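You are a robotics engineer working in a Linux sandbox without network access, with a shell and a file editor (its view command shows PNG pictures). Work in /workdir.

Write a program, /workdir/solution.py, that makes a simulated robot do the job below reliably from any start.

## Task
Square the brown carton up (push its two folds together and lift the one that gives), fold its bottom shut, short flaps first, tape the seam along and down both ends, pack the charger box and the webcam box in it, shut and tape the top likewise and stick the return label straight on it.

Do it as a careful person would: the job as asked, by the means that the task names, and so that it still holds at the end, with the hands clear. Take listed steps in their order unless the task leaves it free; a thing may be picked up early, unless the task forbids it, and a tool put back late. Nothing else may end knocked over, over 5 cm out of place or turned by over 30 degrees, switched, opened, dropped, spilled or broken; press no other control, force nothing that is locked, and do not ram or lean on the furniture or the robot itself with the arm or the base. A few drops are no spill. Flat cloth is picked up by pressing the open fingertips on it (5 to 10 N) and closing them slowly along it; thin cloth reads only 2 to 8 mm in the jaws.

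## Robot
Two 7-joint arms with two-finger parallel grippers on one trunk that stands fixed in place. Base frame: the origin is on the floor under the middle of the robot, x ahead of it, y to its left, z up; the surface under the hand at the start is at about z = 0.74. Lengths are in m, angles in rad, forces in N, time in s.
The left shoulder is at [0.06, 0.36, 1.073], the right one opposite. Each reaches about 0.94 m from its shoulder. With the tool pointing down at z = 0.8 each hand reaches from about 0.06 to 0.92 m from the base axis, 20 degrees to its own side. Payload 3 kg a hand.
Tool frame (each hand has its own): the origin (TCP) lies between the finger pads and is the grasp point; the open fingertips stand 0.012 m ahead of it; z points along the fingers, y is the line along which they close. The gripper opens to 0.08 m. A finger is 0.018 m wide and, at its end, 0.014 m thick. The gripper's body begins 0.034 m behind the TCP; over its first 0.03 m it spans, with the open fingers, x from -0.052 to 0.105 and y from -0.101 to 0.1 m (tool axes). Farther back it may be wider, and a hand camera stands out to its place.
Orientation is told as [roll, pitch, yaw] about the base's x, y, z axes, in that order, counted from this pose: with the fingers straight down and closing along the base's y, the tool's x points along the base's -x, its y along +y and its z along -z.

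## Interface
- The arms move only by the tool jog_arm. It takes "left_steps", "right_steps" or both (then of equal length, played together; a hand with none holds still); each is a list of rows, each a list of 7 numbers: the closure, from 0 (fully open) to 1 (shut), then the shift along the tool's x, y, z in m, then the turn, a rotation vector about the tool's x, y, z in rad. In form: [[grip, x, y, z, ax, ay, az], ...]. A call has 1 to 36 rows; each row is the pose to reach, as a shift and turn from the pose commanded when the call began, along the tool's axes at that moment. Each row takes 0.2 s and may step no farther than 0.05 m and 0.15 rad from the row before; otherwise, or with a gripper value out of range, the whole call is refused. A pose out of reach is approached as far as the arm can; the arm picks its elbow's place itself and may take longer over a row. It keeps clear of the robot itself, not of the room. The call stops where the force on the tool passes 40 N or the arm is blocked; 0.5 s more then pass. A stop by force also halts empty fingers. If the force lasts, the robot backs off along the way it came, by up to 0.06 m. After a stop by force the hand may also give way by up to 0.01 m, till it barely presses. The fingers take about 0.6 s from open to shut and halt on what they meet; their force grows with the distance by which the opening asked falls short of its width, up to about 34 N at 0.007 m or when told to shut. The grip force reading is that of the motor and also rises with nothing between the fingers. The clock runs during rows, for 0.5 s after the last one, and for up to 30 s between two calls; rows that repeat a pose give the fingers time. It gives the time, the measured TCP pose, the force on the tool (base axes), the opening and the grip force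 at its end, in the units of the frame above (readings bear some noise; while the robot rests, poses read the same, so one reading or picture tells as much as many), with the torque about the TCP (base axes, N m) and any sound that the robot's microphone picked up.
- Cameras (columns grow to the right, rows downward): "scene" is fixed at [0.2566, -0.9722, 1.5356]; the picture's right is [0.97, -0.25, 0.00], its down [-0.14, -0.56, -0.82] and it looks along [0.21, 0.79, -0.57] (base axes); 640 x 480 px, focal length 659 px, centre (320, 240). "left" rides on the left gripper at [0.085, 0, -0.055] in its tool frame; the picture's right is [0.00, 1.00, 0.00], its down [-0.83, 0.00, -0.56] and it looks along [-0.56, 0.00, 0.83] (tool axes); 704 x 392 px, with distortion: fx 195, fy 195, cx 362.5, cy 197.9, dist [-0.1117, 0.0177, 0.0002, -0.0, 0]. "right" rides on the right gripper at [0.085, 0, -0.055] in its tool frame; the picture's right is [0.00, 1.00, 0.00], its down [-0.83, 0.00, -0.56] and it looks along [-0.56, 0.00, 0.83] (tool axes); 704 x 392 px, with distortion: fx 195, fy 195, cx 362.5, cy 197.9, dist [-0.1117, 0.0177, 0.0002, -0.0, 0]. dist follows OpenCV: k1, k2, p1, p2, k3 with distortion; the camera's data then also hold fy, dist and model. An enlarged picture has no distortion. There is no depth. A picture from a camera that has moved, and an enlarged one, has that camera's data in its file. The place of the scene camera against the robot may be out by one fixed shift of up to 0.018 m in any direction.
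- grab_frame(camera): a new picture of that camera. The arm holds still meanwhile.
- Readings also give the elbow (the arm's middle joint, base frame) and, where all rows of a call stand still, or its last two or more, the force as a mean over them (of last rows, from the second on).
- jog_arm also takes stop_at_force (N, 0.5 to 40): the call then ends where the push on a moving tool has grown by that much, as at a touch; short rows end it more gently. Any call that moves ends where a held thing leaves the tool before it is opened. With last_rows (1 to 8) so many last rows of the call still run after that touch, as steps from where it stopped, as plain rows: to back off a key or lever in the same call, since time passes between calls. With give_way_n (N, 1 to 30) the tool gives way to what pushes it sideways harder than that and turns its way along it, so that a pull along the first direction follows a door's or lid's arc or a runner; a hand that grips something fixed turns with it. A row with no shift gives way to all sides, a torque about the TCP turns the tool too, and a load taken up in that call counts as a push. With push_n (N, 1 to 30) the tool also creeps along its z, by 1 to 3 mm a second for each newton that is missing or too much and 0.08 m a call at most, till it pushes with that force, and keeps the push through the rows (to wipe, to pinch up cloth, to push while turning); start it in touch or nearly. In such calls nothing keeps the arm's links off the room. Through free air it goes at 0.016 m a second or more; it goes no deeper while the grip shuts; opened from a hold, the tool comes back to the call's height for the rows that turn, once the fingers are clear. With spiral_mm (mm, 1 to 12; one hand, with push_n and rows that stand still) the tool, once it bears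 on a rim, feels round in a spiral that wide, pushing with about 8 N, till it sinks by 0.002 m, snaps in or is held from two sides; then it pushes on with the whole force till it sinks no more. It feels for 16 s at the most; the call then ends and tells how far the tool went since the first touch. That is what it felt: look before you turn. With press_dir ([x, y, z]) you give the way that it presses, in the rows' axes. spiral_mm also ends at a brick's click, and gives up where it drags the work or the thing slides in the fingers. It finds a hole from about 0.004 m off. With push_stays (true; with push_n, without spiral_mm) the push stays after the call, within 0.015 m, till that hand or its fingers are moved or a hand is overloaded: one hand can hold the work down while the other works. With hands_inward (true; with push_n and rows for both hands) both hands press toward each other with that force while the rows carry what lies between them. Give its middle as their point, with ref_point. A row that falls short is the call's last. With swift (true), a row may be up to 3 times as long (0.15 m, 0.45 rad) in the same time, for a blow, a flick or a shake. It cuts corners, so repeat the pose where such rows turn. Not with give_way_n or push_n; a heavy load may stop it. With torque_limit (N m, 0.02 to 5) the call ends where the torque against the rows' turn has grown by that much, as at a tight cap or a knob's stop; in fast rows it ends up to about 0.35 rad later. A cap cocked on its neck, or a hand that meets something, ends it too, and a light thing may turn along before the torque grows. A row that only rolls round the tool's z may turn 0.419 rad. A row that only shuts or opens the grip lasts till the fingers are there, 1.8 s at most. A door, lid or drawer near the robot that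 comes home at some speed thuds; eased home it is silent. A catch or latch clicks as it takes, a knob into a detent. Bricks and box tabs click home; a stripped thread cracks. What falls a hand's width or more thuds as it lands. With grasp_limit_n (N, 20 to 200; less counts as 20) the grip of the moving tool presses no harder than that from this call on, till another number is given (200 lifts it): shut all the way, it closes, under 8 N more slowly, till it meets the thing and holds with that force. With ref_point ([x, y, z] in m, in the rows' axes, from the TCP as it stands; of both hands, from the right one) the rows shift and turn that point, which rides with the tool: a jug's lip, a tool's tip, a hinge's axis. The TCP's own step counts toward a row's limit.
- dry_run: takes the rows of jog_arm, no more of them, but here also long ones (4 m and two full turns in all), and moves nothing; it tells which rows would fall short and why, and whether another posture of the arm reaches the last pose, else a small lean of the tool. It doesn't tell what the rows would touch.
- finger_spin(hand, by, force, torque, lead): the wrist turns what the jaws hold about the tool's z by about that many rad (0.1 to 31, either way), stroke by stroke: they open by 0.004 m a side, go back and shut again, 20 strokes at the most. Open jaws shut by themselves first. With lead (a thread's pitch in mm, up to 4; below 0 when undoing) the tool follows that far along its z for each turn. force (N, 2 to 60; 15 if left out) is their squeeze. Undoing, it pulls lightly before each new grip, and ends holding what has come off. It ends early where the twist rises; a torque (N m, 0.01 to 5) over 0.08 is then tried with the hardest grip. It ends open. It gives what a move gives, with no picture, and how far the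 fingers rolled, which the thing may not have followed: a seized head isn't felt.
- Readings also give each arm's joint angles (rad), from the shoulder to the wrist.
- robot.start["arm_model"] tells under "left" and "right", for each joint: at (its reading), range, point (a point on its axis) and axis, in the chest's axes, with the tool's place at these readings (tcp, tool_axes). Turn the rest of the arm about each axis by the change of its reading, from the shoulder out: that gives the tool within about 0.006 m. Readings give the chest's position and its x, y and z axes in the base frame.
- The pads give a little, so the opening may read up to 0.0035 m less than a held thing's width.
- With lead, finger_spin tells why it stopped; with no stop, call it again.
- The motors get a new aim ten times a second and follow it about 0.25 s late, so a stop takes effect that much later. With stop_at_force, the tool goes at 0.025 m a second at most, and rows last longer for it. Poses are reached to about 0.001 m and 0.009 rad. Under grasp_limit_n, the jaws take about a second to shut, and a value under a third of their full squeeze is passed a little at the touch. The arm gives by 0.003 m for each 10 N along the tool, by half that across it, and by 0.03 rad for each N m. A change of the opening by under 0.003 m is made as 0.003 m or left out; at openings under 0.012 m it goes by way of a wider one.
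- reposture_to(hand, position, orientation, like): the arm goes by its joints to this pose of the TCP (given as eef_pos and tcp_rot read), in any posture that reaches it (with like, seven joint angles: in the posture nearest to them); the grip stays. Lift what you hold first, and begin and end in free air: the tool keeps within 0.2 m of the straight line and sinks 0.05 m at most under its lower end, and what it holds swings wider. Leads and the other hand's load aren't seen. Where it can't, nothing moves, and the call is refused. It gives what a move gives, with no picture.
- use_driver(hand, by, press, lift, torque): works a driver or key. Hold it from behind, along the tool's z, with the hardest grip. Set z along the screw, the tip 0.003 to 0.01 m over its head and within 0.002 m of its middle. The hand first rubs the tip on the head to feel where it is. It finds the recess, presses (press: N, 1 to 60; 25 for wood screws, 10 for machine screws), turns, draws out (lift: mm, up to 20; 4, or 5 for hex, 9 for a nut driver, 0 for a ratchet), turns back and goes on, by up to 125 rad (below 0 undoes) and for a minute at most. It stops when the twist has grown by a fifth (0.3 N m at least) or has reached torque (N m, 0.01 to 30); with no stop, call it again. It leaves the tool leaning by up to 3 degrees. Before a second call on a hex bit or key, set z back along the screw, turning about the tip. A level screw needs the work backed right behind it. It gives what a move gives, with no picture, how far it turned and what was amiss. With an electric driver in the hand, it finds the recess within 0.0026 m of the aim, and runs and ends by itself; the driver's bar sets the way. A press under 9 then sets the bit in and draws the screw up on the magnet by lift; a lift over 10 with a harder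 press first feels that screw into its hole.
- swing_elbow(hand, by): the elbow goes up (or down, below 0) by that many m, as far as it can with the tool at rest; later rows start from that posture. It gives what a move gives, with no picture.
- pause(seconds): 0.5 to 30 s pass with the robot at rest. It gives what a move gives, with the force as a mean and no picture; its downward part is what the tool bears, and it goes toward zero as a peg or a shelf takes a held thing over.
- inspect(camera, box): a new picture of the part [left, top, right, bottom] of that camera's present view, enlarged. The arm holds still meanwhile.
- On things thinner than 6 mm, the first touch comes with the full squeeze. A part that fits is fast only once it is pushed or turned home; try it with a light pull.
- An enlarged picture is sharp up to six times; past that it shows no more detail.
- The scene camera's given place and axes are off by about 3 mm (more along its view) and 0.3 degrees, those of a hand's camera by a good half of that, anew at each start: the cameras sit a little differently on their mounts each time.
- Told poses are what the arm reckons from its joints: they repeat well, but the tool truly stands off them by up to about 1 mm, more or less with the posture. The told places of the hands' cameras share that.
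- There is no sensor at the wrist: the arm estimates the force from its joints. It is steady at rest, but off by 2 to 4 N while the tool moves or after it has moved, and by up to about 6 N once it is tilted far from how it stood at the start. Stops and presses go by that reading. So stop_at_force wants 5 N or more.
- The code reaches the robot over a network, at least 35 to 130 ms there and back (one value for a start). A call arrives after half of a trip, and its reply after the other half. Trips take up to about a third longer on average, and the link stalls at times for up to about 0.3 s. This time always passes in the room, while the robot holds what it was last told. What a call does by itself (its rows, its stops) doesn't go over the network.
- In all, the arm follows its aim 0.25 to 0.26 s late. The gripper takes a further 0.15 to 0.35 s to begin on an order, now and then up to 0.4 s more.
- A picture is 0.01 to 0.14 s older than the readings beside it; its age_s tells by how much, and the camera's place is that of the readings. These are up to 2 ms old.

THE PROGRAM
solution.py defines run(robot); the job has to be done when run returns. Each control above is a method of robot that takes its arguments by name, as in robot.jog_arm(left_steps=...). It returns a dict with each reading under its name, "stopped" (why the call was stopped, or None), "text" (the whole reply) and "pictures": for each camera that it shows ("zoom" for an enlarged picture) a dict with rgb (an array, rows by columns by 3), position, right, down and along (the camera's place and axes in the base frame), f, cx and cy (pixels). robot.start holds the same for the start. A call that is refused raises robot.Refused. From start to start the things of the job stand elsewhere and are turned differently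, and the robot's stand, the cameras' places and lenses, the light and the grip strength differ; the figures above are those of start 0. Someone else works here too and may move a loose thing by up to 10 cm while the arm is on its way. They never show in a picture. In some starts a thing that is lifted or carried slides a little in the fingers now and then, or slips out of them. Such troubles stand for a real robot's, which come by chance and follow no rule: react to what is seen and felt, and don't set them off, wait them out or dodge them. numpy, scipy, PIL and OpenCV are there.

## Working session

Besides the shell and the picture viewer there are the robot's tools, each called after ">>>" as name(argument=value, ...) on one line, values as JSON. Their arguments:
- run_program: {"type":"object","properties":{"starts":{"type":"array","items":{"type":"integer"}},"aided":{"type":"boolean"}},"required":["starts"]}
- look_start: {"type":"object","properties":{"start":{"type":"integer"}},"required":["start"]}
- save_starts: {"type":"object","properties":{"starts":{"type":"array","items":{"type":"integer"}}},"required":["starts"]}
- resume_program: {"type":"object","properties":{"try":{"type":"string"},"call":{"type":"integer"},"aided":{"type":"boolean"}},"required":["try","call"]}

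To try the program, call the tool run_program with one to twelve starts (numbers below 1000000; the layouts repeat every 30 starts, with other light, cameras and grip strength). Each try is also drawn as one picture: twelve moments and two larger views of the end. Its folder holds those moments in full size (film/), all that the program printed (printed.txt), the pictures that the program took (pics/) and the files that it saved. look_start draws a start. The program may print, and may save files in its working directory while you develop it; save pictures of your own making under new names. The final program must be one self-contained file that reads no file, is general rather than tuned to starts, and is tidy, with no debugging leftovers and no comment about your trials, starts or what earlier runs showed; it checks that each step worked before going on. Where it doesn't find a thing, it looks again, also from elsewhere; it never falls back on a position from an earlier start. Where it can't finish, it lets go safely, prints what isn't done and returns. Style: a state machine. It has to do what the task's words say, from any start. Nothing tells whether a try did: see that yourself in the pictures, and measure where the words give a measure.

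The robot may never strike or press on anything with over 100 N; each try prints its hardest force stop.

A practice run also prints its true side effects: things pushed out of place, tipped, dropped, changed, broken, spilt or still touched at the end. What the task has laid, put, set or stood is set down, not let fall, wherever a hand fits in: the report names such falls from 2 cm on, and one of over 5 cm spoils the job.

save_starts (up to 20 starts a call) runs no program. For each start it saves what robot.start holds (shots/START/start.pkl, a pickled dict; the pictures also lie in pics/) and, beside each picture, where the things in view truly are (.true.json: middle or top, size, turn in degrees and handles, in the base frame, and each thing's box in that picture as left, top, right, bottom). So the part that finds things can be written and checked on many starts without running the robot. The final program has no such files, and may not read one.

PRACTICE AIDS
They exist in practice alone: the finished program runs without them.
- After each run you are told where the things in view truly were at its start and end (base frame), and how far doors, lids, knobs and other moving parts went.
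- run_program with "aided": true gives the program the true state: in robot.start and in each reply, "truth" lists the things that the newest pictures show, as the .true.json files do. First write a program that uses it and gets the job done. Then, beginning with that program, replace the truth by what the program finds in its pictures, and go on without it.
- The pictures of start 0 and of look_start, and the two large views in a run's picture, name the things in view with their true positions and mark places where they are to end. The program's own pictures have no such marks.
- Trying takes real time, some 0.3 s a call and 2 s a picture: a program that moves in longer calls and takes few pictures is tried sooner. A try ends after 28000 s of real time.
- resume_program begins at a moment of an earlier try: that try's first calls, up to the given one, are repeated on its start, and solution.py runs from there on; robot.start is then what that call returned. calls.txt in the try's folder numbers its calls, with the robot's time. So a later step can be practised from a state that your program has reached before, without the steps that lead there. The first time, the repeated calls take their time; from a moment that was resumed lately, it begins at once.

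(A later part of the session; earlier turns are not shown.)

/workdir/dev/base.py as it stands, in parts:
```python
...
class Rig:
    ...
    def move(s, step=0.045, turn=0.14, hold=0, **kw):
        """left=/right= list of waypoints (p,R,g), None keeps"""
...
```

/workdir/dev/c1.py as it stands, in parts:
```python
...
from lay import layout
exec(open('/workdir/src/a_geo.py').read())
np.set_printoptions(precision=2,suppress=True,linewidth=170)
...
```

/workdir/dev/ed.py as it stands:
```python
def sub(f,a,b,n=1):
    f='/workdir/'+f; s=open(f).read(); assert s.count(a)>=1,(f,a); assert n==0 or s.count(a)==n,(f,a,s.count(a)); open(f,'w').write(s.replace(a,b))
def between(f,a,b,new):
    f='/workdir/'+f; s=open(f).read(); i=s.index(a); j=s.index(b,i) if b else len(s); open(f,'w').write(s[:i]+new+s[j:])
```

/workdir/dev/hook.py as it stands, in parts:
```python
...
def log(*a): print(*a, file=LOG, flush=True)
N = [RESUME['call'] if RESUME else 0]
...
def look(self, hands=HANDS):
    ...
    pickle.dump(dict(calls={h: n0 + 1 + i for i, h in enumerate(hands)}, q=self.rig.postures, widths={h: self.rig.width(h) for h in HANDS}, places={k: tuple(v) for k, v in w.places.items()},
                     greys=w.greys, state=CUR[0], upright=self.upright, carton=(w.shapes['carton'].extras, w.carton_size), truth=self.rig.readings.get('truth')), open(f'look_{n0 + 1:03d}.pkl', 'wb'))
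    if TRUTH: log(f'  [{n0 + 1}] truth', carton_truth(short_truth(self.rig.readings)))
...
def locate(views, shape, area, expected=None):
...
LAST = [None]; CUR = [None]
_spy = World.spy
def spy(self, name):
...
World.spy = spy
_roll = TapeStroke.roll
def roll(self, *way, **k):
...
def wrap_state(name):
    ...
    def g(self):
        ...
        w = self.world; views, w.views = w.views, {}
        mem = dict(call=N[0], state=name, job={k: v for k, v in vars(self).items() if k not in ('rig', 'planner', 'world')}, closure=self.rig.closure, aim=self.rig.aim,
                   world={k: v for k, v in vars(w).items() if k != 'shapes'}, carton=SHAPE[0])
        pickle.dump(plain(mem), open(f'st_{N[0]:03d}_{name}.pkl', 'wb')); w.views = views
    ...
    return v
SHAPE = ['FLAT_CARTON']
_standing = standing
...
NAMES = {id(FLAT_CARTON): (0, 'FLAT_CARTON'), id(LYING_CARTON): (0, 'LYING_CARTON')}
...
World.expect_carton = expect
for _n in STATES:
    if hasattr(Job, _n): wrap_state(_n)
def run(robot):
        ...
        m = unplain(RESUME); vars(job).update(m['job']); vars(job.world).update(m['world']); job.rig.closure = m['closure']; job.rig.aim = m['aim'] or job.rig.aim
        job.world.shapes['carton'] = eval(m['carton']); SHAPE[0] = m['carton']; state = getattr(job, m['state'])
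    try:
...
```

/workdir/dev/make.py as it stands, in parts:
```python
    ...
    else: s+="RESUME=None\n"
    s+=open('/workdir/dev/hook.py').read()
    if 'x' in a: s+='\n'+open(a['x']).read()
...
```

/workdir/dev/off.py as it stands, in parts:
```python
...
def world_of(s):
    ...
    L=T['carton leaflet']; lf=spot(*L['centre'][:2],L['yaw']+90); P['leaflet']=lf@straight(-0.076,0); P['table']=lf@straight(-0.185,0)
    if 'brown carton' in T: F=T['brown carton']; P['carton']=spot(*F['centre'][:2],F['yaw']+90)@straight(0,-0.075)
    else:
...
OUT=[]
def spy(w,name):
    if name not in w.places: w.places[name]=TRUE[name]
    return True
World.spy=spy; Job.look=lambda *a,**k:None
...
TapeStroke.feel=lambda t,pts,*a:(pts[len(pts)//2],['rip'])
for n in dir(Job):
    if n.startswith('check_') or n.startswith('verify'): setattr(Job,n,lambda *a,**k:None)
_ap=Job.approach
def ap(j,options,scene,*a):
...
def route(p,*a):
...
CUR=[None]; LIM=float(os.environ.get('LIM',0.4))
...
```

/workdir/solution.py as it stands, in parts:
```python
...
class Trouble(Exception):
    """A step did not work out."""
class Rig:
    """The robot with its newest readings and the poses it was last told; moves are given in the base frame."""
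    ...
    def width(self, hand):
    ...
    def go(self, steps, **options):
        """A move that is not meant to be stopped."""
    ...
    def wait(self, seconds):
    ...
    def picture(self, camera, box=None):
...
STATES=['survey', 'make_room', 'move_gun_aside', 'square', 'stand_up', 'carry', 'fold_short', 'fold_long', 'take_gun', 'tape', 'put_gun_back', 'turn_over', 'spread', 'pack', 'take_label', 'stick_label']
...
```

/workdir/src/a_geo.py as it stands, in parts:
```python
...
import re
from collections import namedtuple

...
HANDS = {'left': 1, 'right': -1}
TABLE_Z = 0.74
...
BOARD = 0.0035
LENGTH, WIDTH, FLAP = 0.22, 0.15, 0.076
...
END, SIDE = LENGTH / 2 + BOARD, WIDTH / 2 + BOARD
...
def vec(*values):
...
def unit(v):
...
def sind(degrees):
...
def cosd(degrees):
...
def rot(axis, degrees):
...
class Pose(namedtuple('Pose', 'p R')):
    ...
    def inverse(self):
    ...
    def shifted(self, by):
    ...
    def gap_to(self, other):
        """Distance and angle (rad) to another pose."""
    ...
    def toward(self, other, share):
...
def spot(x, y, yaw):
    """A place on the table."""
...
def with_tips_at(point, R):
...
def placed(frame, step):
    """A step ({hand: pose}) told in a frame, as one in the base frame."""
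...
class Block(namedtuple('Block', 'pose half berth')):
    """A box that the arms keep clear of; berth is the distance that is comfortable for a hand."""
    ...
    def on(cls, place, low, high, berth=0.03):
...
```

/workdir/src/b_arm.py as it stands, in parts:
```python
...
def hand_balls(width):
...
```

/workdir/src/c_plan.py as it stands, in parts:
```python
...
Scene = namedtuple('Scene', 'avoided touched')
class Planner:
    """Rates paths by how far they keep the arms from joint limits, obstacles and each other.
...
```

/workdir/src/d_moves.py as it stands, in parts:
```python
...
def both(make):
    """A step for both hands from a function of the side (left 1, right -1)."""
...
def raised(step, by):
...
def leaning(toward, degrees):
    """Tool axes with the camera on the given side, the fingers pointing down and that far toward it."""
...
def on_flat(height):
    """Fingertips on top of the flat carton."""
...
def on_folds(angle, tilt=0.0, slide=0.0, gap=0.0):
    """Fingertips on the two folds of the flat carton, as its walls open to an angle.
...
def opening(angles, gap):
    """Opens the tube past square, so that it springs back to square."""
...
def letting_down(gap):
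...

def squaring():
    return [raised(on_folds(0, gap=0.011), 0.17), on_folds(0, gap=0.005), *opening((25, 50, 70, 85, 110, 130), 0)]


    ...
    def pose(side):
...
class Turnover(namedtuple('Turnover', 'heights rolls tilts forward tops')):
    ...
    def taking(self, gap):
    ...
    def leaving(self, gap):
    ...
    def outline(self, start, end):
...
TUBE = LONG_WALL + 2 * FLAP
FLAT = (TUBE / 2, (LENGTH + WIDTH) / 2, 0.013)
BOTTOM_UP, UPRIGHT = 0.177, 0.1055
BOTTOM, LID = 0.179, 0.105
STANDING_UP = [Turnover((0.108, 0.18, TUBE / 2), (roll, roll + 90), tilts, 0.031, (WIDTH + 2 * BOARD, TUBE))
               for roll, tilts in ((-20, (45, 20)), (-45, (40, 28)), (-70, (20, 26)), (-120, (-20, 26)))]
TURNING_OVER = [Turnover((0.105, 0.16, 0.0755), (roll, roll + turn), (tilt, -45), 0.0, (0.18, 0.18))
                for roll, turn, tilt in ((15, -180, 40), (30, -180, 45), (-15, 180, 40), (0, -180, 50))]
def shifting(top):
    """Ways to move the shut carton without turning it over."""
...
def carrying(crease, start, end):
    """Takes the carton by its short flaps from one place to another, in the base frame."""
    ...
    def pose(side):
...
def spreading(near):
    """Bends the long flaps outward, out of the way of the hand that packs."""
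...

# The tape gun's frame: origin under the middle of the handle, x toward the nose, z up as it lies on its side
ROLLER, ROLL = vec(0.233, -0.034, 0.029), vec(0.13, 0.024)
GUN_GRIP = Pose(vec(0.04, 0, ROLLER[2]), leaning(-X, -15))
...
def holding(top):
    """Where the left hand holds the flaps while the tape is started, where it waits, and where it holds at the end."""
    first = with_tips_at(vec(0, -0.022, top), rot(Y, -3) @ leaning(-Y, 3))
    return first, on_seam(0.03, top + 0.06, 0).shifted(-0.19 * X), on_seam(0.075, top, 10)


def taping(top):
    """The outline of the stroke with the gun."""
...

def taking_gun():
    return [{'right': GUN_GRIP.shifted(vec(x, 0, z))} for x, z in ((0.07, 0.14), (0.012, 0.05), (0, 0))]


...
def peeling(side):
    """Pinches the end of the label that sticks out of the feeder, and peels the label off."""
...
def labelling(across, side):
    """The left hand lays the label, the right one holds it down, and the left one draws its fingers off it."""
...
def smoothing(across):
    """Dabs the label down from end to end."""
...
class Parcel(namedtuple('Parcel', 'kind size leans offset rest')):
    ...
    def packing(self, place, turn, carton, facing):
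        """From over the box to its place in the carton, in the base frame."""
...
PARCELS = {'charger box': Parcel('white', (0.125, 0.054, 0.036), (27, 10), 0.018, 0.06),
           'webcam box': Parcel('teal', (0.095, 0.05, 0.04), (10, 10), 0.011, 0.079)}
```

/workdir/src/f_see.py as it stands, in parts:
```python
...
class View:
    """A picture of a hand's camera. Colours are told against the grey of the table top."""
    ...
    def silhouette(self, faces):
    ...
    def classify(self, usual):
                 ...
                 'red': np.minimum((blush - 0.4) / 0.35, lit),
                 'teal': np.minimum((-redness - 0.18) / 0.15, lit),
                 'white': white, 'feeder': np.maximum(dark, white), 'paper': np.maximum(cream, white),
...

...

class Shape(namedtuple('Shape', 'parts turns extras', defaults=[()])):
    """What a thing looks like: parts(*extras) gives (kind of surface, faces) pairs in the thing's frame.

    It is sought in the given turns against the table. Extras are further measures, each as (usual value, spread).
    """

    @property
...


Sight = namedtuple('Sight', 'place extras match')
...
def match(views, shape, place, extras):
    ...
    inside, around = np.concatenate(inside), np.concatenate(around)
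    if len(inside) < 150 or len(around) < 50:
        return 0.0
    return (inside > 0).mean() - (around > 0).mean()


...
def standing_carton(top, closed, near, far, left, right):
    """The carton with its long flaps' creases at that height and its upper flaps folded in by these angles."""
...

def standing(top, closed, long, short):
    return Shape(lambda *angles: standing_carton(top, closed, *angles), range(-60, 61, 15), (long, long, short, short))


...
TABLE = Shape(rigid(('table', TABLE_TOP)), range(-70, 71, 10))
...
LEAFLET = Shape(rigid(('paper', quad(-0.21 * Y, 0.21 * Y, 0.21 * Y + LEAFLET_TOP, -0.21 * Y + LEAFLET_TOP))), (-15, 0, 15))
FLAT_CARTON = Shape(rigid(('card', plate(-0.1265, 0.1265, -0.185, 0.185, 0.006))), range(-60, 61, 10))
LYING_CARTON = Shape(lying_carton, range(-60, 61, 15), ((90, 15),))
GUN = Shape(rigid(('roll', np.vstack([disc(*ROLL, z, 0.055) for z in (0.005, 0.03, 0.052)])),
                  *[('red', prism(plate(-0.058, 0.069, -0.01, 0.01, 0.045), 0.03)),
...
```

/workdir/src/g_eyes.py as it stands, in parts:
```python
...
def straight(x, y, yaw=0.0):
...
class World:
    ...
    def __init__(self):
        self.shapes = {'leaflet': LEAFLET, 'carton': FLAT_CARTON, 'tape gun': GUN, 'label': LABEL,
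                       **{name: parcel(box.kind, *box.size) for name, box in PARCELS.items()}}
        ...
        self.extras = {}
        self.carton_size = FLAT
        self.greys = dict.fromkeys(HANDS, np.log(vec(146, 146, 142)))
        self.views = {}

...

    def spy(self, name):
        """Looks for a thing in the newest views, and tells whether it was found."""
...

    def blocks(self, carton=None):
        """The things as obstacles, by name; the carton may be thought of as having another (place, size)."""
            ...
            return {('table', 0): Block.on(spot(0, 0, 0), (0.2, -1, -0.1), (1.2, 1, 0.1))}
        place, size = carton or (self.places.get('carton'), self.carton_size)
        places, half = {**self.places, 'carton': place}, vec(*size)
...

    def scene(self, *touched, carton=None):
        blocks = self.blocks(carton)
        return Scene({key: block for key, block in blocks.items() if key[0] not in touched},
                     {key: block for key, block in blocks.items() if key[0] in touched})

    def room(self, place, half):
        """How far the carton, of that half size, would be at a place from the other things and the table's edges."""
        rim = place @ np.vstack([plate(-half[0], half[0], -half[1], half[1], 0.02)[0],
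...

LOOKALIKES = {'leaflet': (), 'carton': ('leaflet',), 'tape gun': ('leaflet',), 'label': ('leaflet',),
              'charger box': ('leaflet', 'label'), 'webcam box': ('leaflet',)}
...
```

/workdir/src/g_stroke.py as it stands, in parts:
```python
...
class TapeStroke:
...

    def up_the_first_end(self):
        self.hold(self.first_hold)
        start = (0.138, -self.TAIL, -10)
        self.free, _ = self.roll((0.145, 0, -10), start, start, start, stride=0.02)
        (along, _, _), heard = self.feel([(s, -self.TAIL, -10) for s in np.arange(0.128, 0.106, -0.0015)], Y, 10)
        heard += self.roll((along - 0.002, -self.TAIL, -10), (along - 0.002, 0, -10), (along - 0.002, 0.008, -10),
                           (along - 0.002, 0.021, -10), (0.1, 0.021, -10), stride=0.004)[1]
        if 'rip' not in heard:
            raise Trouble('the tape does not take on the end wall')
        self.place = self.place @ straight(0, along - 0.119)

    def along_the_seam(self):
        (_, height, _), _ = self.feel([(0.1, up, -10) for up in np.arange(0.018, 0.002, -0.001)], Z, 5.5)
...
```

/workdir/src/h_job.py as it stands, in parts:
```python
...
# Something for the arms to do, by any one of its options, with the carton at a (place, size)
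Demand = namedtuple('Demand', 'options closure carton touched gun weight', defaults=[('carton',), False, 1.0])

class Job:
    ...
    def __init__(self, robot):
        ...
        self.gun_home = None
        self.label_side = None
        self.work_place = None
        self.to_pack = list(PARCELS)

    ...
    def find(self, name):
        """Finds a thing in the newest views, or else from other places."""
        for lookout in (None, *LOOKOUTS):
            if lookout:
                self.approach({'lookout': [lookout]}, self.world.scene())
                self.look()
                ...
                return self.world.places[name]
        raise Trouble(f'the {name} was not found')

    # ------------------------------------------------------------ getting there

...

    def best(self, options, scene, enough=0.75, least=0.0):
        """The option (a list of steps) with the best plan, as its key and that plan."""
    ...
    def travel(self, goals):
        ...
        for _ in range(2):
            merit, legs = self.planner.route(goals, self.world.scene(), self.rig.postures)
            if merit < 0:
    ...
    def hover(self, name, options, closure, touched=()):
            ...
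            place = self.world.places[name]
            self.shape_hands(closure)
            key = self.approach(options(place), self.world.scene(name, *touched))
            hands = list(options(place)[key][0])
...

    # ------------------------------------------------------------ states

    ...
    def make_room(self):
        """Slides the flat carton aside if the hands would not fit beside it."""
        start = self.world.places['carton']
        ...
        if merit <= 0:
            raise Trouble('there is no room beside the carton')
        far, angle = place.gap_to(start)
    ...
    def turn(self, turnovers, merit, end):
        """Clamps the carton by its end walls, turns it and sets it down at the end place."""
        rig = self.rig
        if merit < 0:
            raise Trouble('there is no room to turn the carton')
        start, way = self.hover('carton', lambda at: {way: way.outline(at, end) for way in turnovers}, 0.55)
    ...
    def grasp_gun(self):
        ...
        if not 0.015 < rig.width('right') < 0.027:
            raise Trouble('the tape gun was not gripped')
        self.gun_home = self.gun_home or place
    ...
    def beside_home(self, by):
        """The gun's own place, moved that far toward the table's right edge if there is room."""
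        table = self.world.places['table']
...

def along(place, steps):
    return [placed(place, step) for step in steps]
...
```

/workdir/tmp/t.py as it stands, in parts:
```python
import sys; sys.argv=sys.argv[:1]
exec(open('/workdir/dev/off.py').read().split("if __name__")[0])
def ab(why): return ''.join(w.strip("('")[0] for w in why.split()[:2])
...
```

```bash
cd /workdir; cp -r src tmp/src_ctx7a; python - <<'E'
import sys; sys.path.insert(0,'dev')
from ed import *
sub('src/a_geo.py','from collections import namedtuple','from collections import Counter, namedtuple')
sub('src/d_moves.py',"with_tips_at(vec(0, -0.022, top), rot(Y, -3) @ leaning(-Y, 3))","with_tips_at(vec(0, -0.032, top), rot(Y, -3) @ leaning(-Y, 1))")
sub('src/d_moves.py','''def squaring():
    return [raised(on_folds(0, gap=0.011), 0.17), on_folds(0, gap=0.005), *opening((25, 50, 70, 85, 110, 130), 0)]''',
'''def squaring(angle=0):
    """The outline of the whole stroke, from the angle that the walls have."""
    return [raised(on_folds(angle, gap=0.011), 0.17), on_folds(angle, gap=0.005),
            *opening((max(angle, 25), 50, 70, 85, 110, 130), 0)]''')
# --- seeing
sub('src/f_see.py',"""'teal': np.minimum((-redness - 0.18) / 0.15, lit),""","""'teal': np.maximum(np.minimum((-redness - 0.18) / 0.15, lit), np.minimum((green - 0.1) / 0.1, 0)),""")
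sub('src/f_see.py','''class Shape(namedtuple('Shape', 'parts turns extras', defaults=[()])):''','''class Shape(namedtuple('Shape', 'parts turns extras size', defaults=[(), None])):''')
sub('src/f_see.py','''each as (usual value, spread).
    """''','''each as (usual value, spread).
    The carton's shapes have a size: half its extent in x and in y, and its height.
    """''')
sub('src/f_see.py','''    if len(inside) < 150 or len(around) < 50:
        return 0.0
    return (inside > 0).mean() - (around > 0).mean()''','''    if np.count_nonzero(inside) < max(100, len(inside) / 4) or len(around) < 50:
        return 0.0
    return (inside > 0).sum() / np.count_nonzero(inside) - (around > 0).mean()''')
sub('src/f_see.py','''def standing(top, closed, long, short):
    return Shape(lambda *angles: standing_carton(top, closed, *angles), range(-60, 61, 15), (long, long, short, short))
''','''def lying(angle):
    return Shape(lying_carton, range(-60, 61, 15), ((angle, 15),),
                 (TUBE / 2, END + 0.01 + WIDTH * cosd(angle), WIDTH * sind(angle) + 0.01))


def standing(upright, long, short):
    """The carton upright or bottom up, its upper flaps folded in by about these (angle, spread)."""
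    crease = UPRIGHT if upright else BOTTOM_UP
    size = SIDE + FLAP * max(0, -sind(long[0])), END, crease + BOARD + FLAP * max(cosd(long[0]), cosd(short[0]))
    return Shape(lambda *angles: standing_carton(crease, upright, *angles), range(-60, 61, 15), (long, long, short, short), size)


UNFOLDED, SPREAD, SPRUNG, LEVEL, TAPED = (0, 6), (-52, 15), (53, 12), (88, 5), (90, 1)
''')
sub('src/f_see.py','''0.185, 0.006))), range(-60, 61, 10))
LYING_CARTON = Shape(lying_carton, range(-60, 61, 15), ((90, 15),))
''','''0.185, 0.006))), range(-60, 61, 10), size=FLAT)
''')
sub('src/g_eyes.py',"        self.carton_size = FLAT\n","")
sub('src/g_eyes.py',"self.carton_size)","self.shapes['carton'].size)")
between('src/g_eyes.py','    def spy(self, name):','    def blocks(','''    def sight(self, name, shape, expected):
        """The best fit of a thing's shape in the newest views. A poorer match will do where it was expected."""
        if name == 'table':
            self.classify()
            return locate(self.views.values(), shape, Block.on(spot(0, 0, 0), (0.1, -0.9, 0), (1.2, 0.7, 0)))
        self.classify(LOOKALIKES[name])
        if name == 'leaflet':
            expected = self.places['table'] @ straight(0.11, 0)
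        sight = locate(self.views.values(), shape, self.area, expected)
        if expected and sight.place and sight.place.gap_to(expected)[0] < 0.012:
            return sight._replace(match=sight.match + 0.15)
        return sight

    def spy(self, name, *forms):
        """Looks for a thing, which may have any of the forms (expected place, shape). Tells whether it was found."""
        best, shape = Sight(None, None, 0.0), None
        for expected, form in forms or [(self.places.get(name), self.shapes[name])]:
            sight = self.sight(name, form, expected)
            if sight.match > best.match:
                best, shape = sight, form
            if best.match > 0.9:
                break
        if best.match < LEAST_MATCH.get(name, 0.55) + 0.15 * (len(forms) > 1):
            return False
        self.places[name], self.shapes[name], self.extras[name] = best.place, shape, best.extras
        return True

    def expect_carton(self, place, shape):
        self.places['carton'], self.shapes['carton'] = place, shape
        self.extras.pop('carton', None)

''')
sub('src/g_eyes.py',"self.shapes = {'leaflet'","self.shapes = {'table': TABLE, 'leaflet'")
sub('src/g_eyes.py',"'tape gun': ('leaflet',)","'tape gun': ('leaflet', 'carton')")
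between('src/g_stroke.py','    def up_the_first_end','    def along_the_seam','''    def up_the_first_end(self):
        self.hold(self.first_hold)
        start = (0.138, -self.TAIL, 3)
        self.free, _ = self.roll((0.145, 0, 3), start, start, start, stride=0.02)
        (along, _, _), heard = self.feel([(s, -self.TAIL, 3) for s in np.arange(0.129, 0.105, -0.0015)], Y, 10)
        heard += self.roll(*((along - 0.002, up, 3) for up in (-self.TAIL, 0, 0.008, 0.021)), stride=0.004)[1]
        if 'rip' not in heard:
            raise Trouble('the tape does not take on the end wall')
        self.roll((0.1, 0.021, -10))
        self.place = self.place @ straight(0, along - 0.119)

''')
E
cat > tmp/newtop.py <<'E'


# ---------------------------------------------------------------- the job

GUN_LEEWAY = 0.035
LYING_SHIFT = -0.028
TRIES = 4
STEPS = ('square the carton', 'fold the bottom', 'tape the bottom', *(f'pack the {name}' for name in PARCELS),
         'fold the top', 'tape the top', 'put the tape gun back', 'stick the label')

# Something for the arms to do, by any one of its options, with the carton at a (place, size)
Demand = namedtuple('Demand', 'options closure carton touched gun weight', defaults=[('carton',), False, 1.0])


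class Job:
    """The state machine. Each state returns the next one, or raises Trouble.

    After trouble the hands are got clear, and the job goes on in the state that was named as the fallback.
    """

    def __init__(self, robot):
        self.rig = Rig(robot)
        self.planner = Planner(robot.start)
        self.world = World()
        self.to_do = list(STEPS)
        self.fallback = None
        self.load = None
        self.upright = False
        self.opened = 0.0
        self.gun_home = None
        self.label_side = None
        self.work_place = None

    def run(self, state):
        setbacks = Counter()
        while state:
            self.fallback, name = state, (state.__name__, len(self.to_do))
            try:
                state = state()
            except Trouble as trouble:
                print(f'{state.__name__}: {trouble}')
                setbacks[name] += 1
                self.get_clear()
                state = self.fallback if setbacks[name] < TRIES else None
        self.leave()
        print('Not done: ' + ', '.join(self.to_do) if self.to_do else 'Done.')

    def done(self, step):
        if step in self.to_do:
            self.to_do.remove(step)

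    @property
    def side(self):
        return 'top' if self.upright else 'bottom'

    @property
    def crease(self):
        return UPRIGHT if self.upright else BOTTOM_UP

    @property
    def top(self):
        return LID if self.upright else BOTTOM

    @property
    def parcel(self):
        """The box that is to be packed next."""
        return next((name for name in PARCELS if f'pack the {name}' in self.to_do), None)

    # ------------------------------------------------------------ letting go

    def holds(self, name):
        hand, low, high = ('right', 0.015, 0.028) if name == 'tape gun' else ('left', 0.028, 0.062)
        return self.load == name and low < self.rig.width(hand) < high

    def get_clear(self):
        """Sets the carton down if it is carried, and lifts the hands off whatever they touch."""
        rig = self.rig
        if self.load == 'carton':
            rig.move(raised(rig.aim, -0.12), stride=0.005, stop_at_force=8)
            apart = 0.02 * unit(rig.aim['left'].p - rig.aim['right'].p)
            rig.move([dict(rig.aim)] * 3, closure=0.4)
            rig.move({hand: rig.aim[hand].shifted(side * apart) for hand, side in HANDS.items()}, stride=0.005)
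        if self.load != 'label' and not self.holds(self.load):
            self.load = None
        for hand, loads in (('left', ('label', *PARCELS)), ('right', ('tape gun',))):
            if self.load not in loads and rig.closure[hand] > 0.6:
                rig.move([{hand: rig.aim[hand]}] * 3, closure=0.3)
        rig.move({hand: pose.shifted(np.clip(TABLE_Z + 0.5 - pose.p[2], 0, 0.14) * Z) for hand, pose in rig.aim.items()},
                 stride=0.015)

    def leave(self):
        """Puts down what is still held, and takes the hands away."""
        try:
            if self.holds('tape gun'):
                self.put_gun_back()
            elif self.holds(self.parcel):
                self.put_box_back()
            self.shape_hands(0)
            self.travel(self.planner.parked)
        except Trouble as trouble:
            print(f'leave: {trouble}')
            self.get_clear()

    # ------------------------------------------------------------ looking

    def look(self, hands=HANDS):
        postures = self.rig.postures
        balls = [self.planner.arms[hand].balls(postures[hand], hand_balls(self.rig.width(hand))) for hand in HANDS]
        arms = [np.concatenate(part) for part in zip(*balls)]
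        self.world.views = {hand: View(self.rig.picture(hand), arms) for hand in hands}

    def look_from(self, *lookouts):
        self.shape_hands(0, gun=self.load == 'tape gun')
        self.approach({index: [lookout] for index, lookout in enumerate(lookouts)}, self.world.scene(), 0.3)
        self.look()

    def find(self, name, *forms):
        """Finds a thing in the newest views, or else from other places."""
        for index in range(len(LOOKOUTS) + 1):
            if index:
                self.look_from(*LOOKOUTS[index - 1:], *LOOKOUTS[:index - 1])
            if self.world.spy(name, *forms):
                return self.world.places[name]
        raise Trouble(f'the {name} was not found')

    def look_round(self, *forms):
        """Looks at the whole table anew. Tells which of the forms (expected place, shape) the carton has."""
        self.look_from(*LOOKOUTS)
        self.find('carton', *forms)
        for name in list(self.world.places):
            if name not in ('table', 'leaflet', 'carton'):
                self.world.spy(name)
        return next(index for index, (_, shape) in enumerate(forms) if shape is self.world.shapes['carton'])

E
cat > tmp/newstates.py <<'E'
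    # ------------------------------------------------------------ states: erecting the carton

    def survey(self):
        self.look_from(*LOOKOUTS)
        for name in self.world.shapes:
            self.find(name)
        return self.make_room

    def make_room(self):
        """Slides the flat carton aside if the hands would not fit beside it."""
        rig, start = self.rig, self.world.places['carton']
        merit, place = self.squaring_place()
        if not self.gun_home and (merit < 0.35 or self.working_place()[0] < 0.35):
            return self.move_gun_aside
        if merit <= 0:
            self.fallback = self.survey
            raise Trouble('there is no room beside the carton')
        far, angle = place.gap_to(start)
        if far > 0.001 or angle > 0.01:
            start, _ = self.hover('carton', lambda at: {0: [placed(at, on_flat(0.18)), placed(at, on_flat(0.01)),
                                                            placed(place, on_flat(0.01))]}, 0.6, ['table'])
            rig.go(placed(start, on_flat(0.03)))
            rig.go(placed(start, on_flat(0.005)), stride=0.005)
            rig.go([placed(start.toward(place, share), on_flat(0.005)) for share in (0.25, 0.5, 0.75, 1)], stride=0.008)
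            rig.go(placed(place, on_flat(0.1)), stride=0.02)
            self.world.places['carton'] = place
        return self.square

    def move_gun_aside(self):
        start = self.grasp_gun()
        end = self.beside_home(GUN_LEEWAY)
        self.fallback = self.put_gun_back
        self.rig.go([placed(at, {'right': GUN_GRIP.shifted(0.004 * Z)}) for at in (start, end)], stride=0.006)
        self.release_gun(end)
        return self.make_room

    def square(self):
        """Pushes the two folds together, lifts the one that gives, and holds the walls past square till they stay."""
        rig, angle = self.rig, self.opened
        middle = straight(0, -WIDTH / 2 * bool(angle))
        self.fallback = self.check_square if angle else self.make_room
        place, _ = self.hover('carton', lambda at: {0: along(at @ middle, squaring(angle))}, 0.6, ['table'])
        place = place @ middle
        self.fallback = self.check_square
        rig.go(placed(place, raised(on_folds(angle, gap=0.007), 0.022)))
        rig.go(placed(place, on_folds(angle, gap=0.007)), stride=0.005, stop_at_force=15)
        gap = -0.003
        if not angle:
            gap = self.squeeze(lambda gap: placed(place, on_folds(0, gap=gap)), -0.002, place.R[:, 1], 23, 0.001)
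        angles = [next_angle for next_angle in (4, 6, 9, 12, 16, *range(20, 131, 5)) if next_angle > angle]
        rig.go(along(place, opening(angles, gap)), stride=0.007)
        rig.wait(20)
        rig.go(along(place, letting_down(gap)), stride=0.007)
        left, right = (place.inverse() @ rig.aim[hand] for hand in HANDS)
        rig.go(placed(place, {'left': left.shifted(0.01 * Y)}), stride=0.002)
        rig.go(along(place, [{'left': left.shifted(vec(0, 0.03, 0.06)), 'right': right.shifted(vec(0, -0.01, 0.01))},
                             {'left': left.shifted(vec(0, 0.07, 0.23)), 'right': right.shifted(vec(0, -0.04, 0.1))}]))
        self.world.expect_carton(place @ straight(0, LYING_SHIFT), lying(90))
        return self.check_square

    def check_square(self):
        world, place = self.world, self.world.places['carton']
        self.look_round((place, lying(90)), (place @ straight(0, WIDTH / 2), lying(20)))
        angle = world.extras['carton'][0]
        if angle > 70:
            self.done('square the carton')
            return self.stand_up
        self.opened, self.fallback = angle, self.square
        if angle < 8:
            self.opened, self.fallback = 0.0, self.make_room
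            world.expect_carton(world.places['carton'] @ straight(0, -WIDTH / 2), FLAT_CARTON)
        raise Trouble(f'the walls stand at {angle:.0f} degrees')

    def turn(self, turnovers, merit, end):
        """Clamps the carton by its end walls, turns it and sets it down at the end place."""
        rig = self.rig
        if merit <= 0:
            raise Trouble('there is no room to turn the carton')
        start, way = self.hover('carton', lambda at: {way: way.outline(at, end) for way in turnovers}, 0.55)
        rig.go(placed(start, way.taking(0.02)), stride=0.02, stop_at_force=15)
        self.load = 'carton'
        gap = self.squeeze(lambda gap: placed(start, way.taking(gap)), 0.0, start.R[:, 1], 11, 0.0015)
        rig.go(way.way(start, end, gap), stride=0.015, turn=0.09)
        rig.go(placed(end, way.leaving(gap)), stride=0.003)
        rig.go(placed(end, way.leaving(0.02)), stride=0.005)
        self.load = None
        self.world.places['carton'] = end
        rig.go(way.outline(start, end)[-1])
        return end

    def stand_up(self):
        """Stands the tube on its top flaps."""
        self.fallback = self.check_standing
        self.choose_work_place()
        end = self.turn(STANDING_UP, *self.landing(STANDING_UP, self.world.places['carton'], self.work_place))
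        self.world.expect_carton(end, standing(False, UNFOLDED, UNFOLDED))
        return self.check_standing

    def check_standing(self):
        place = self.world.places['carton']
        if self.look_round((place, standing(False, UNFOLDED, UNFOLDED)), (place, lying(90))):
            self.fallback = self.stand_up
            raise Trouble('the carton still lies on its side')
        return self.carry

    def turn_over(self):
        """Turns the carton onto its taped bottom."""
        self.fallback = self.check_upright
        self.upright = True
        self.choose_work_place()
        start = self.world.places['carton']
        landing = self.landing(TURNING_OVER, start, self.work_place)
        if landing[0] < 0.35:
            def demands(place):
                yield self.turning(TURNING_OVER, (place, place))
                yield self.turning(shifting(BOTTOM), (start, place))
            stage = self.places_by(self.open_places(), (SIDE, END), (0.03, 0.0), demands, 0.5)
            if stage[0] > landing[0] + 0.1:
                landing = self.landing(TURNING_OVER, self.turn(shifting(BOTTOM), *stage), self.work_place)
        self.world.expect_carton(self.turn(TURNING_OVER, *landing), standing(True, UNFOLDED, UNFOLDED))
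        return self.check_upright

    def check_upright(self):
        place = self.world.places['carton']
        self.look_round((place, standing(True, UNFOLDED, UNFOLDED)))
        return self.carry

    def carry(self):
        """Takes the carton by its short flaps to the work place."""
        rig, end = self.rig, self.work_place
        far, angle = end.gap_to(self.world.places['carton'])
        if far > 0.01 or angle > 0.05:
            start, _ = self.hover('carton', lambda at: {0: carrying(self.crease, at, end)}, 0.4)
            steps = carrying(self.crease, start, end)
            rig.go(steps[1], stride=0.02)
            rig.grip(1, *HANDS)
            if min(rig.width(hand) for hand in HANDS) < 0.0012:
                raise Trouble('a short flap is not between the fingers')
            rig.go(steps[2:-1], stride=0.015, turn=0.06)
            rig.grip(0.4, *HANDS)
            rig.go(steps[-1])
            self.world.places['carton'] = end
        return self.spread if self.upright else self.fold_short

    # ------------------------------------------------------------ states: flaps

    def flap_angles(self, place, long, short):
        """Looks at the upper flaps: gives the angles of the two long ones."""
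        self.world.expect_carton(place, standing(self.upright, long, short))
        self.look()
        self.find('carton')
        return self.world.extras['carton'][:2]

    def spread(self):
        rig = self.rig
        place, near = self.hover('carton', spreading_options, 1)
        steps = along(place, spreading(near))
        rig.go(steps[1], stride=0.02)
        rig.go(steps[2:-3], stride=0.008)
        rig.wait(6)
        rig.go(steps[-3:], stride=0.015)
        if max(self.flap_angles(place, SPREAD, UNFOLDED)) > -25:
            raise Trouble('a long flap does not stay spread')
        return self.take_box

    def fold_short(self):
        rig, crease = self.rig, self.crease
        place, lean = self.hover('carton', lambda at: short_options(at, crease), 0)
        steps = short_options(place, crease)[lean]
        rig.go(steps[1], stride=0.02)
        rig.go(steps[2:-3], stride=0.008)
        rig.wait(15)
        rig.go(steps[-3], stride=0.008)
        rig.go(steps[-2:])
        self.world.expect_carton(place, standing(self.upright, SPREAD if self.upright else UNFOLDED, LEVEL))
        return self.fold_long

    def fold_long(self):
        rig, crease = self.rig, self.crease
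        place, near = self.hover('carton', lambda at: long_options(at, crease, self.upright), 1)
        steps = long_options(place, crease, self.upright)[near]
        rig.go(steps[1], stride=0.02)
        if rig.move(steps[2:-5], stride=0.008, stop_at_force=20):
            self.fallback = self.fold_short
            raise Trouble('the short flaps are in the way of the long ones')
        rig.go(steps[-5:-3], stride=0.008)
        rig.wait(10)
        rig.go(steps[-3:], stride=0.015)
        if min(self.flap_angles(place, SPRUNG, LEVEL)) < 38:
            raise Trouble('a long flap has sprung back too far')
        self.done(f'fold the {self.side}')
        return self.take_gun

    # ------------------------------------------------------------ states: tape

    def grasp_gun(self):
        rig = self.rig
        place, _ = self.hover('tape gun', lambda at: {0: along(at, taking_gun())}, 0.3, ['table'])
        _, near, grip = along(place, taking_gun())
        rig.go(near)
        rig.go(grip, stride=0.008, stop_at_force=12)
        rig.grip(1, 'right')
        self.load = 'tape gun'
        if not self.holds('tape gun'):
            raise Trouble('the tape gun was not gripped')
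        self.gun_home = self.gun_home or place
        return place

    def release_gun(self, place):
        over, near, grip = along(place, taking_gun())
        self.rig.move(grip, stride=0.005, stop_at_force=10)
        self.rig.grip(0.3, 'right')
        self.load, self.world.places['tape gun'] = None, place
        self.rig.go([near, over])

    def beside_home(self, by):
        """The gun's own place, moved that far toward the table's right edge if there is room."""
        table = self.world.places['table']
        return self.gun_home.shifted(-np.clip((table.inverse() @ self.gun_home.p)[1] + 0.355, 0, by) * table.R[:, 1])

    def take_gun(self):
        if not self.holds('tape gun'):
            over, near, _ = along(self.grasp_gun(), taking_gun())
            self.rig.go(near, stride=0.01)
            self.rig.go(over)
        return self.tape if f'tape the {self.side}' in self.to_do else self.put_gun_back

    def tape(self):
        rig, top, place = self.rig, self.top, self.world.places['carton']
        self.fallback = self.take_gun
        self.shape_hands(0.35, gun=True)
        self.approach({0: along(place, taping(top))}, self.world.scene('carton'))
        rig.grip(0.35, 'left')
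        self.look(['left'])
        far, angle = self.find('carton').gap_to(place)
        if far > 0.012 or angle > 0.07:
            self.look_round((self.world.places['carton'], self.world.shapes['carton']))
            raise Trouble('the carton has been moved')
        stroke = TapeStroke(rig, place, top)
        stroke.up_the_first_end()
        stroke.along_the_seam()
        stroke.down_the_second_end()
        self.world.expect_carton(stroke.place, standing(self.upright, TAPED, TAPED))
        self.done(f'tape the {self.side}')
        return self.put_gun_back

    def put_gun_back(self):
        self.fallback = self.take_gun
        self.shape_hands(0.35, gun=True)
        leeways = (0, GUN_LEEWAY / 2, GUN_LEEWAY) if self.upright else (GUN_LEEWAY, 0)
        options = {by: along(self.beside_home(by), taking_gun()) for by in leeways}
        place = self.beside_home(self.approach(options, self.world.scene('table', 'tape gun'), 0.25))
        self.rig.go(placed(place, taking_gun()[1]))
        self.release_gun(place)
        return self.check_tape

    def check_tape(self):
        place, _ = self.hover('carton', lambda at: {0: [placed(at, over_ends(self.top))]}, 0)
        if self.upright:
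            self.done('put the tape gun back')
        return self.take_label if self.upright else self.turn_over

    # ------------------------------------------------------------ states: packing

    def packing_options(self, place):
        box, carton = PARCELS[self.parcel], self.world.places['carton']
        return {(turn, facing): box.packing(place, turn, carton, facing) for facing in (-1, 1) for turn in (0, 180)}

    def take_box(self):
        rig, name = self.rig, self.parcel
        place, self.packing = self.hover(name, self.packing_options, 0.08, ['table', 'carton'])
        _, take, lifted, over, leave = self.packing_options(place)[self.packing]
        rig.go(raised(take, 0.04))
        rig.go(take, stride=0.008, stop_at_force=12)
        rig.grip(1, 'left')
        self.load = name
        if not self.holds(name):
            raise Trouble(f'the {name} was not gripped')
        rig.go(raised(take, 0.03), stride=0.01)
        rig.go(lifted)
        return self.stow_box

    def stow_box(self):
        rig, name = self.rig, self.parcel
        self.fallback = self.take_box
        *_, over, leave = self.packing_options(self.world.places[name])[self.packing]
        rig.go(over)
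        rig.go(raised(leave, 0.03), stride=0.015)
        rig.move(leave, stride=0.004, stop_at_force=7)
        rig.grip(0.1, 'left')
        self.load = None
        rig.go(over, stride=0.02)
        self.look(['left'])
        self.world.places.pop(name)
        self.done(f'pack the {name}')
        return self.take_box if self.parcel else self.fold_short

    def put_box_back(self):
        _, take, lifted, _, _ = self.packing_options(self.world.places[self.parcel])[self.packing]
        self.rig.go(lifted)
        self.rig.move(take, stride=0.005, stop_at_force=7)
        self.rig.grip(0.08, 'left')
        self.load = None
        self.rig.go(lifted)

    # ------------------------------------------------------------ states: label

    def take_label(self):
        rig = self.rig
        place, self.label_side = self.hover('label', lambda at: {side: along(at, peeling(side)) for side in (1, -1)}, 0.62, ['table'])
        steps = along(place, peeling(self.label_side))
        rig.go(steps[1], stride=0.02)
        rig.go(steps[2], stride=0.01)
        rig.grip(1, 'left')
        self.load = 'label'
        rig.go(steps[3:], stride=0.006)
        self.look(['left'])
        return self.stick_label

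    def stick_label(self):
        rig, side = self.rig, self.label_side
        place, across = self.hover('carton', lambda at: labelling_options(at, side), 1)
        *lay, press, slide_off, away = along(place, labelling(across, side))
        rig.go(lay[1], stride=0.015)
        rig.go([*lay[2:], press], stride=0.005)
        rig.grip(0.85, 'left')
        self.load = None
        rig.go(slide_off, stride=0.004)
        rig.go(away, stride=0.015)
        dabs = along(place, smoothing(across))
        for closure in (1, 0.5):
            rig.go([raised(dabs[0], 0.01)] * 4, closure=closure)
            rig.go(dabs, stride=0.008)
        rig.go(raised(dabs[-1], 0.1))
        return self.check_label

    def check_label(self):
        place, _ = self.hover('carton', lambda at: {0: [placed(at, over_ends(self.top))]}, 0)
        self.done('stick the label')
        return None


E
python - <<'E'
import sys; sys.path.insert(0,'dev')
from ed import *
s=open('src/h_job.py').read()
i=s.index('    # ------------------------------------------------------------ getting there'); j=s.index('    # ------------------------------------------------------------ states'); k=s.index('def along(place, steps)')
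open('src/h_job.py','w').write(open('tmp/newtop.py').read()+s[i:j]+open('tmp/newstates.py').read()+s[k:])
sub('src/h_job.py',"        self.label_side = None\n","        self.label_side = None\n        self.packing = None\n")
sub('src/h_job.py',"            self.shape_hands(closure)\n            key","            self.shape_hands(closure, gun=self.load == 'tape gun')\n            key")
sub('src/h_job.py',"self.planner.route(goals, self.world.scene(), self.rig.postures)","self.planner.route(goals, self.scene(), self.rig.postures)")
sub('src/h_job.py',"self.world.scene(","self.scene(",0)
sub('src/h_job.py','''    def best(self,''','''    def scene(self, *touched, carton=None):
        """The obstacles; what a hand holds is none."""
        blocks = {key: block for key, block in self.world.blocks(carton).items() if key[0] != self.load}
        return Scene({key: block for key, block in blocks.items() if key[0] not in touched},
                     {key: block for key, block in blocks.items() if key[0] in touched})

    def best(self,''')
sub('src/h_job.py',"if key[0] != self.load}","\n                  if key[0] != self.load or key[0] == 'label'}")
sub('src/h_job.py',"items() \n","items()\n")
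between('src/g_eyes.py','    def scene(','    def room(','')
sub('src/d_moves.py','''def taking_gun():''','''def over_ends(top):
    """Where the cameras see the seam and both end walls."""
    return both(lambda side: Pose(vec(0, side * 0.17, top + 0.11), leaning(side * Y, -10)))


def taking_gun():''')
# hook
between('dev/hook.py','_spy = World.spy','_roll = TapeStroke','''_sight = World.sight
def sight(self, name, shape, expected):
    s = _sight(self, name, shape, expected); old = self.places.get(name)
    if s.place is not None:
        d = old and old.inverse() @ s.place
        log(f'  [{N[0]}] spy {name} m={s.match:.2f} {s.place.p[:2]} {s.place.yaw:.1f} ex={np.round(s.extras)}', f'moved {np.round(d.p[:2] * 1e3)} {d.yaw:.1f}' if old else '')
        ims = []
        for v in self.views.values():
            im = np.clip(v.rgb[:, :, ::-1], 0, 255).astype(np.uint8).copy()
            if name != 'table':
                for k, f in shape.parts(*s.extras):
                    cv2.drawContours(im, cv2.findContours(v.silhouette(s.place @ f), cv2.RETR_LIST, cv2.CHAIN_APPROX_NONE)[0], -1, (0, 255, 0), 1)
            ims.append(im)
        if CUR[0] != 'survey' or s.match < 0.6: cv2.imwrite(f'spy_{N[0]:03d}_{name[:3]}.jpg', np.hstack(ims))
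        if d and np.linalg.norm(d.p) > 0.02 and s.match > 0.55: print(N[0], CUR[0], name, 'moved', np.round(d.p[:2] * 1e3), round(s.match, 2))
    else: log(f'  [{N[0]}] spy {name} nothing')
    if s.match < 0.55: print(N[0], 'not seen', name, round(float(s.match), 2))
    return s
World.sight = sight
_grasp = Job.grasp_gun
def grasp_gun(self):
    r = _grasp(self); log('  grip force', self.rig.readings['right_grip_force']); self.rig.picture('right'); log(f'  [{N[0]}] INHAND grip'); return r
Job.grasp_gun = grasp_gun
for _n in ('up_the_first_end', 'down_the_second_end'):
    def _w(self, f=getattr(TapeStroke, _n), n=_n):
        self.rig.picture('right'); log(f'  [{N[0]}] INHAND {n}'); return f(self)
    setattr(TapeStroke, _n, _w)
_gc = Job.get_clear
def get_clear(self):
    log(f'[{N[0]}] TROUBLE', traceback.format_exc().splitlines()[-1]); print('@', N[0], end=' '); return _gc(self)
Job.get_clear = get_clear
''')
sub('dev/hook.py',"carton=(w.shapes['carton'].extras, w.carton_size)","carton=w.shapes['carton'].extras")
between('dev/hook.py',"SHAPE = ['FLAT_CARTON']","for _n in STATES","""NAMES = {id(FLAT_CARTON): (0, 'FLAT_CARTON')}
def _named(f):
    def g(*a):
        s = f(*a); NAMES[id(s)] = (s, f'{f.__name__}{a!r}'.replace('np.float64', '')); return s
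    return g
standing, lying = _named(standing), _named(lying)
""")
sub('dev/hook.py',"carton=SHAPE[0])","carton=NAMES[id(w.shapes['carton'])][1])")
sub('dev/hook.py',"('rig', 'planner', 'world')","('rig', 'planner', 'world', 'fallback')")
sub('dev/hook.py',"; SHAPE[0] = m['carton']","")
sub('dev/off.py',"def spy(w,name):\n    if name not in w.places: w.places[name]=TRUE[name]\n    return True","def spy(w,name,*forms):\n    if name not in w.places: w.places[name]=TRUE[name]\n    if forms: w.places[name],w.shapes[name]=forms[0]\n    w.extras[name]=[u for u,_ in w.shapes[name].extras]\n    return True\nJob.holds=lambda j,n: j.load==n and n is not None")
sub('dev/off.py',"for n in dir(Job):\n    if n.startswith('check_') or n.startswith('verify'): setattr(Job,n,lambda *a,**k:None)\n","")
E
echo survey make_room move_gun_aside square check_square stand_up check_standing carry fold_short fold_long take_gun tape put_gun_back check_tape turn_over check_upright spread take_box stow_box take_label stick_label check_label > dev/states.txt
sed -i "s/'brown carton'/'brown carton'/" dev/off.py; OMP_NUM_THREADS=1 timeout 570 python dev/off.py 17 16 2>&1 | tail; grep -n "st_\*_make_room" dev/off.py | cut -c1-150
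```

```text
17 T0.53,-0.13,-1 65s GUN ma>0.39,-0.12,1 st>0.46,-0.13,-1 ca>0.39,-0.17,-17 tu>0.42,-0.09,-1 ca>0.37,-0.07,-9
16 T0.57,-0.13,-0 72s st>0.46,-0.13,-0 ca>0.40,-0.18,-16 tu>0.46,-0.13,-0 ca>0.44,-0.25,-16
8:    fs=[f for f in sorted(glob.glob('/workdir/runs/*/st_*_make_room.pkl')) if int(f.split('start')[1].split('/')[0])%30==s]
```

```bash
cd /workdir; python - <<'E'
import sys; sys.path.insert(0,'dev')
from ed import *
sub('src/h_job.py','''        start = self.grasp_gun()
        end = self.beside_home(GUN_LEEWAY)
        self.fallback = self.put_gun_back
''','''        start = self.world.places['tape gun'] if self.holds('tape gun') else self.grasp_gun()
        end = self.beside_home(GUN_LEEWAY)
''')
E
python dev/make.py truth
```

```text
(no output)
```

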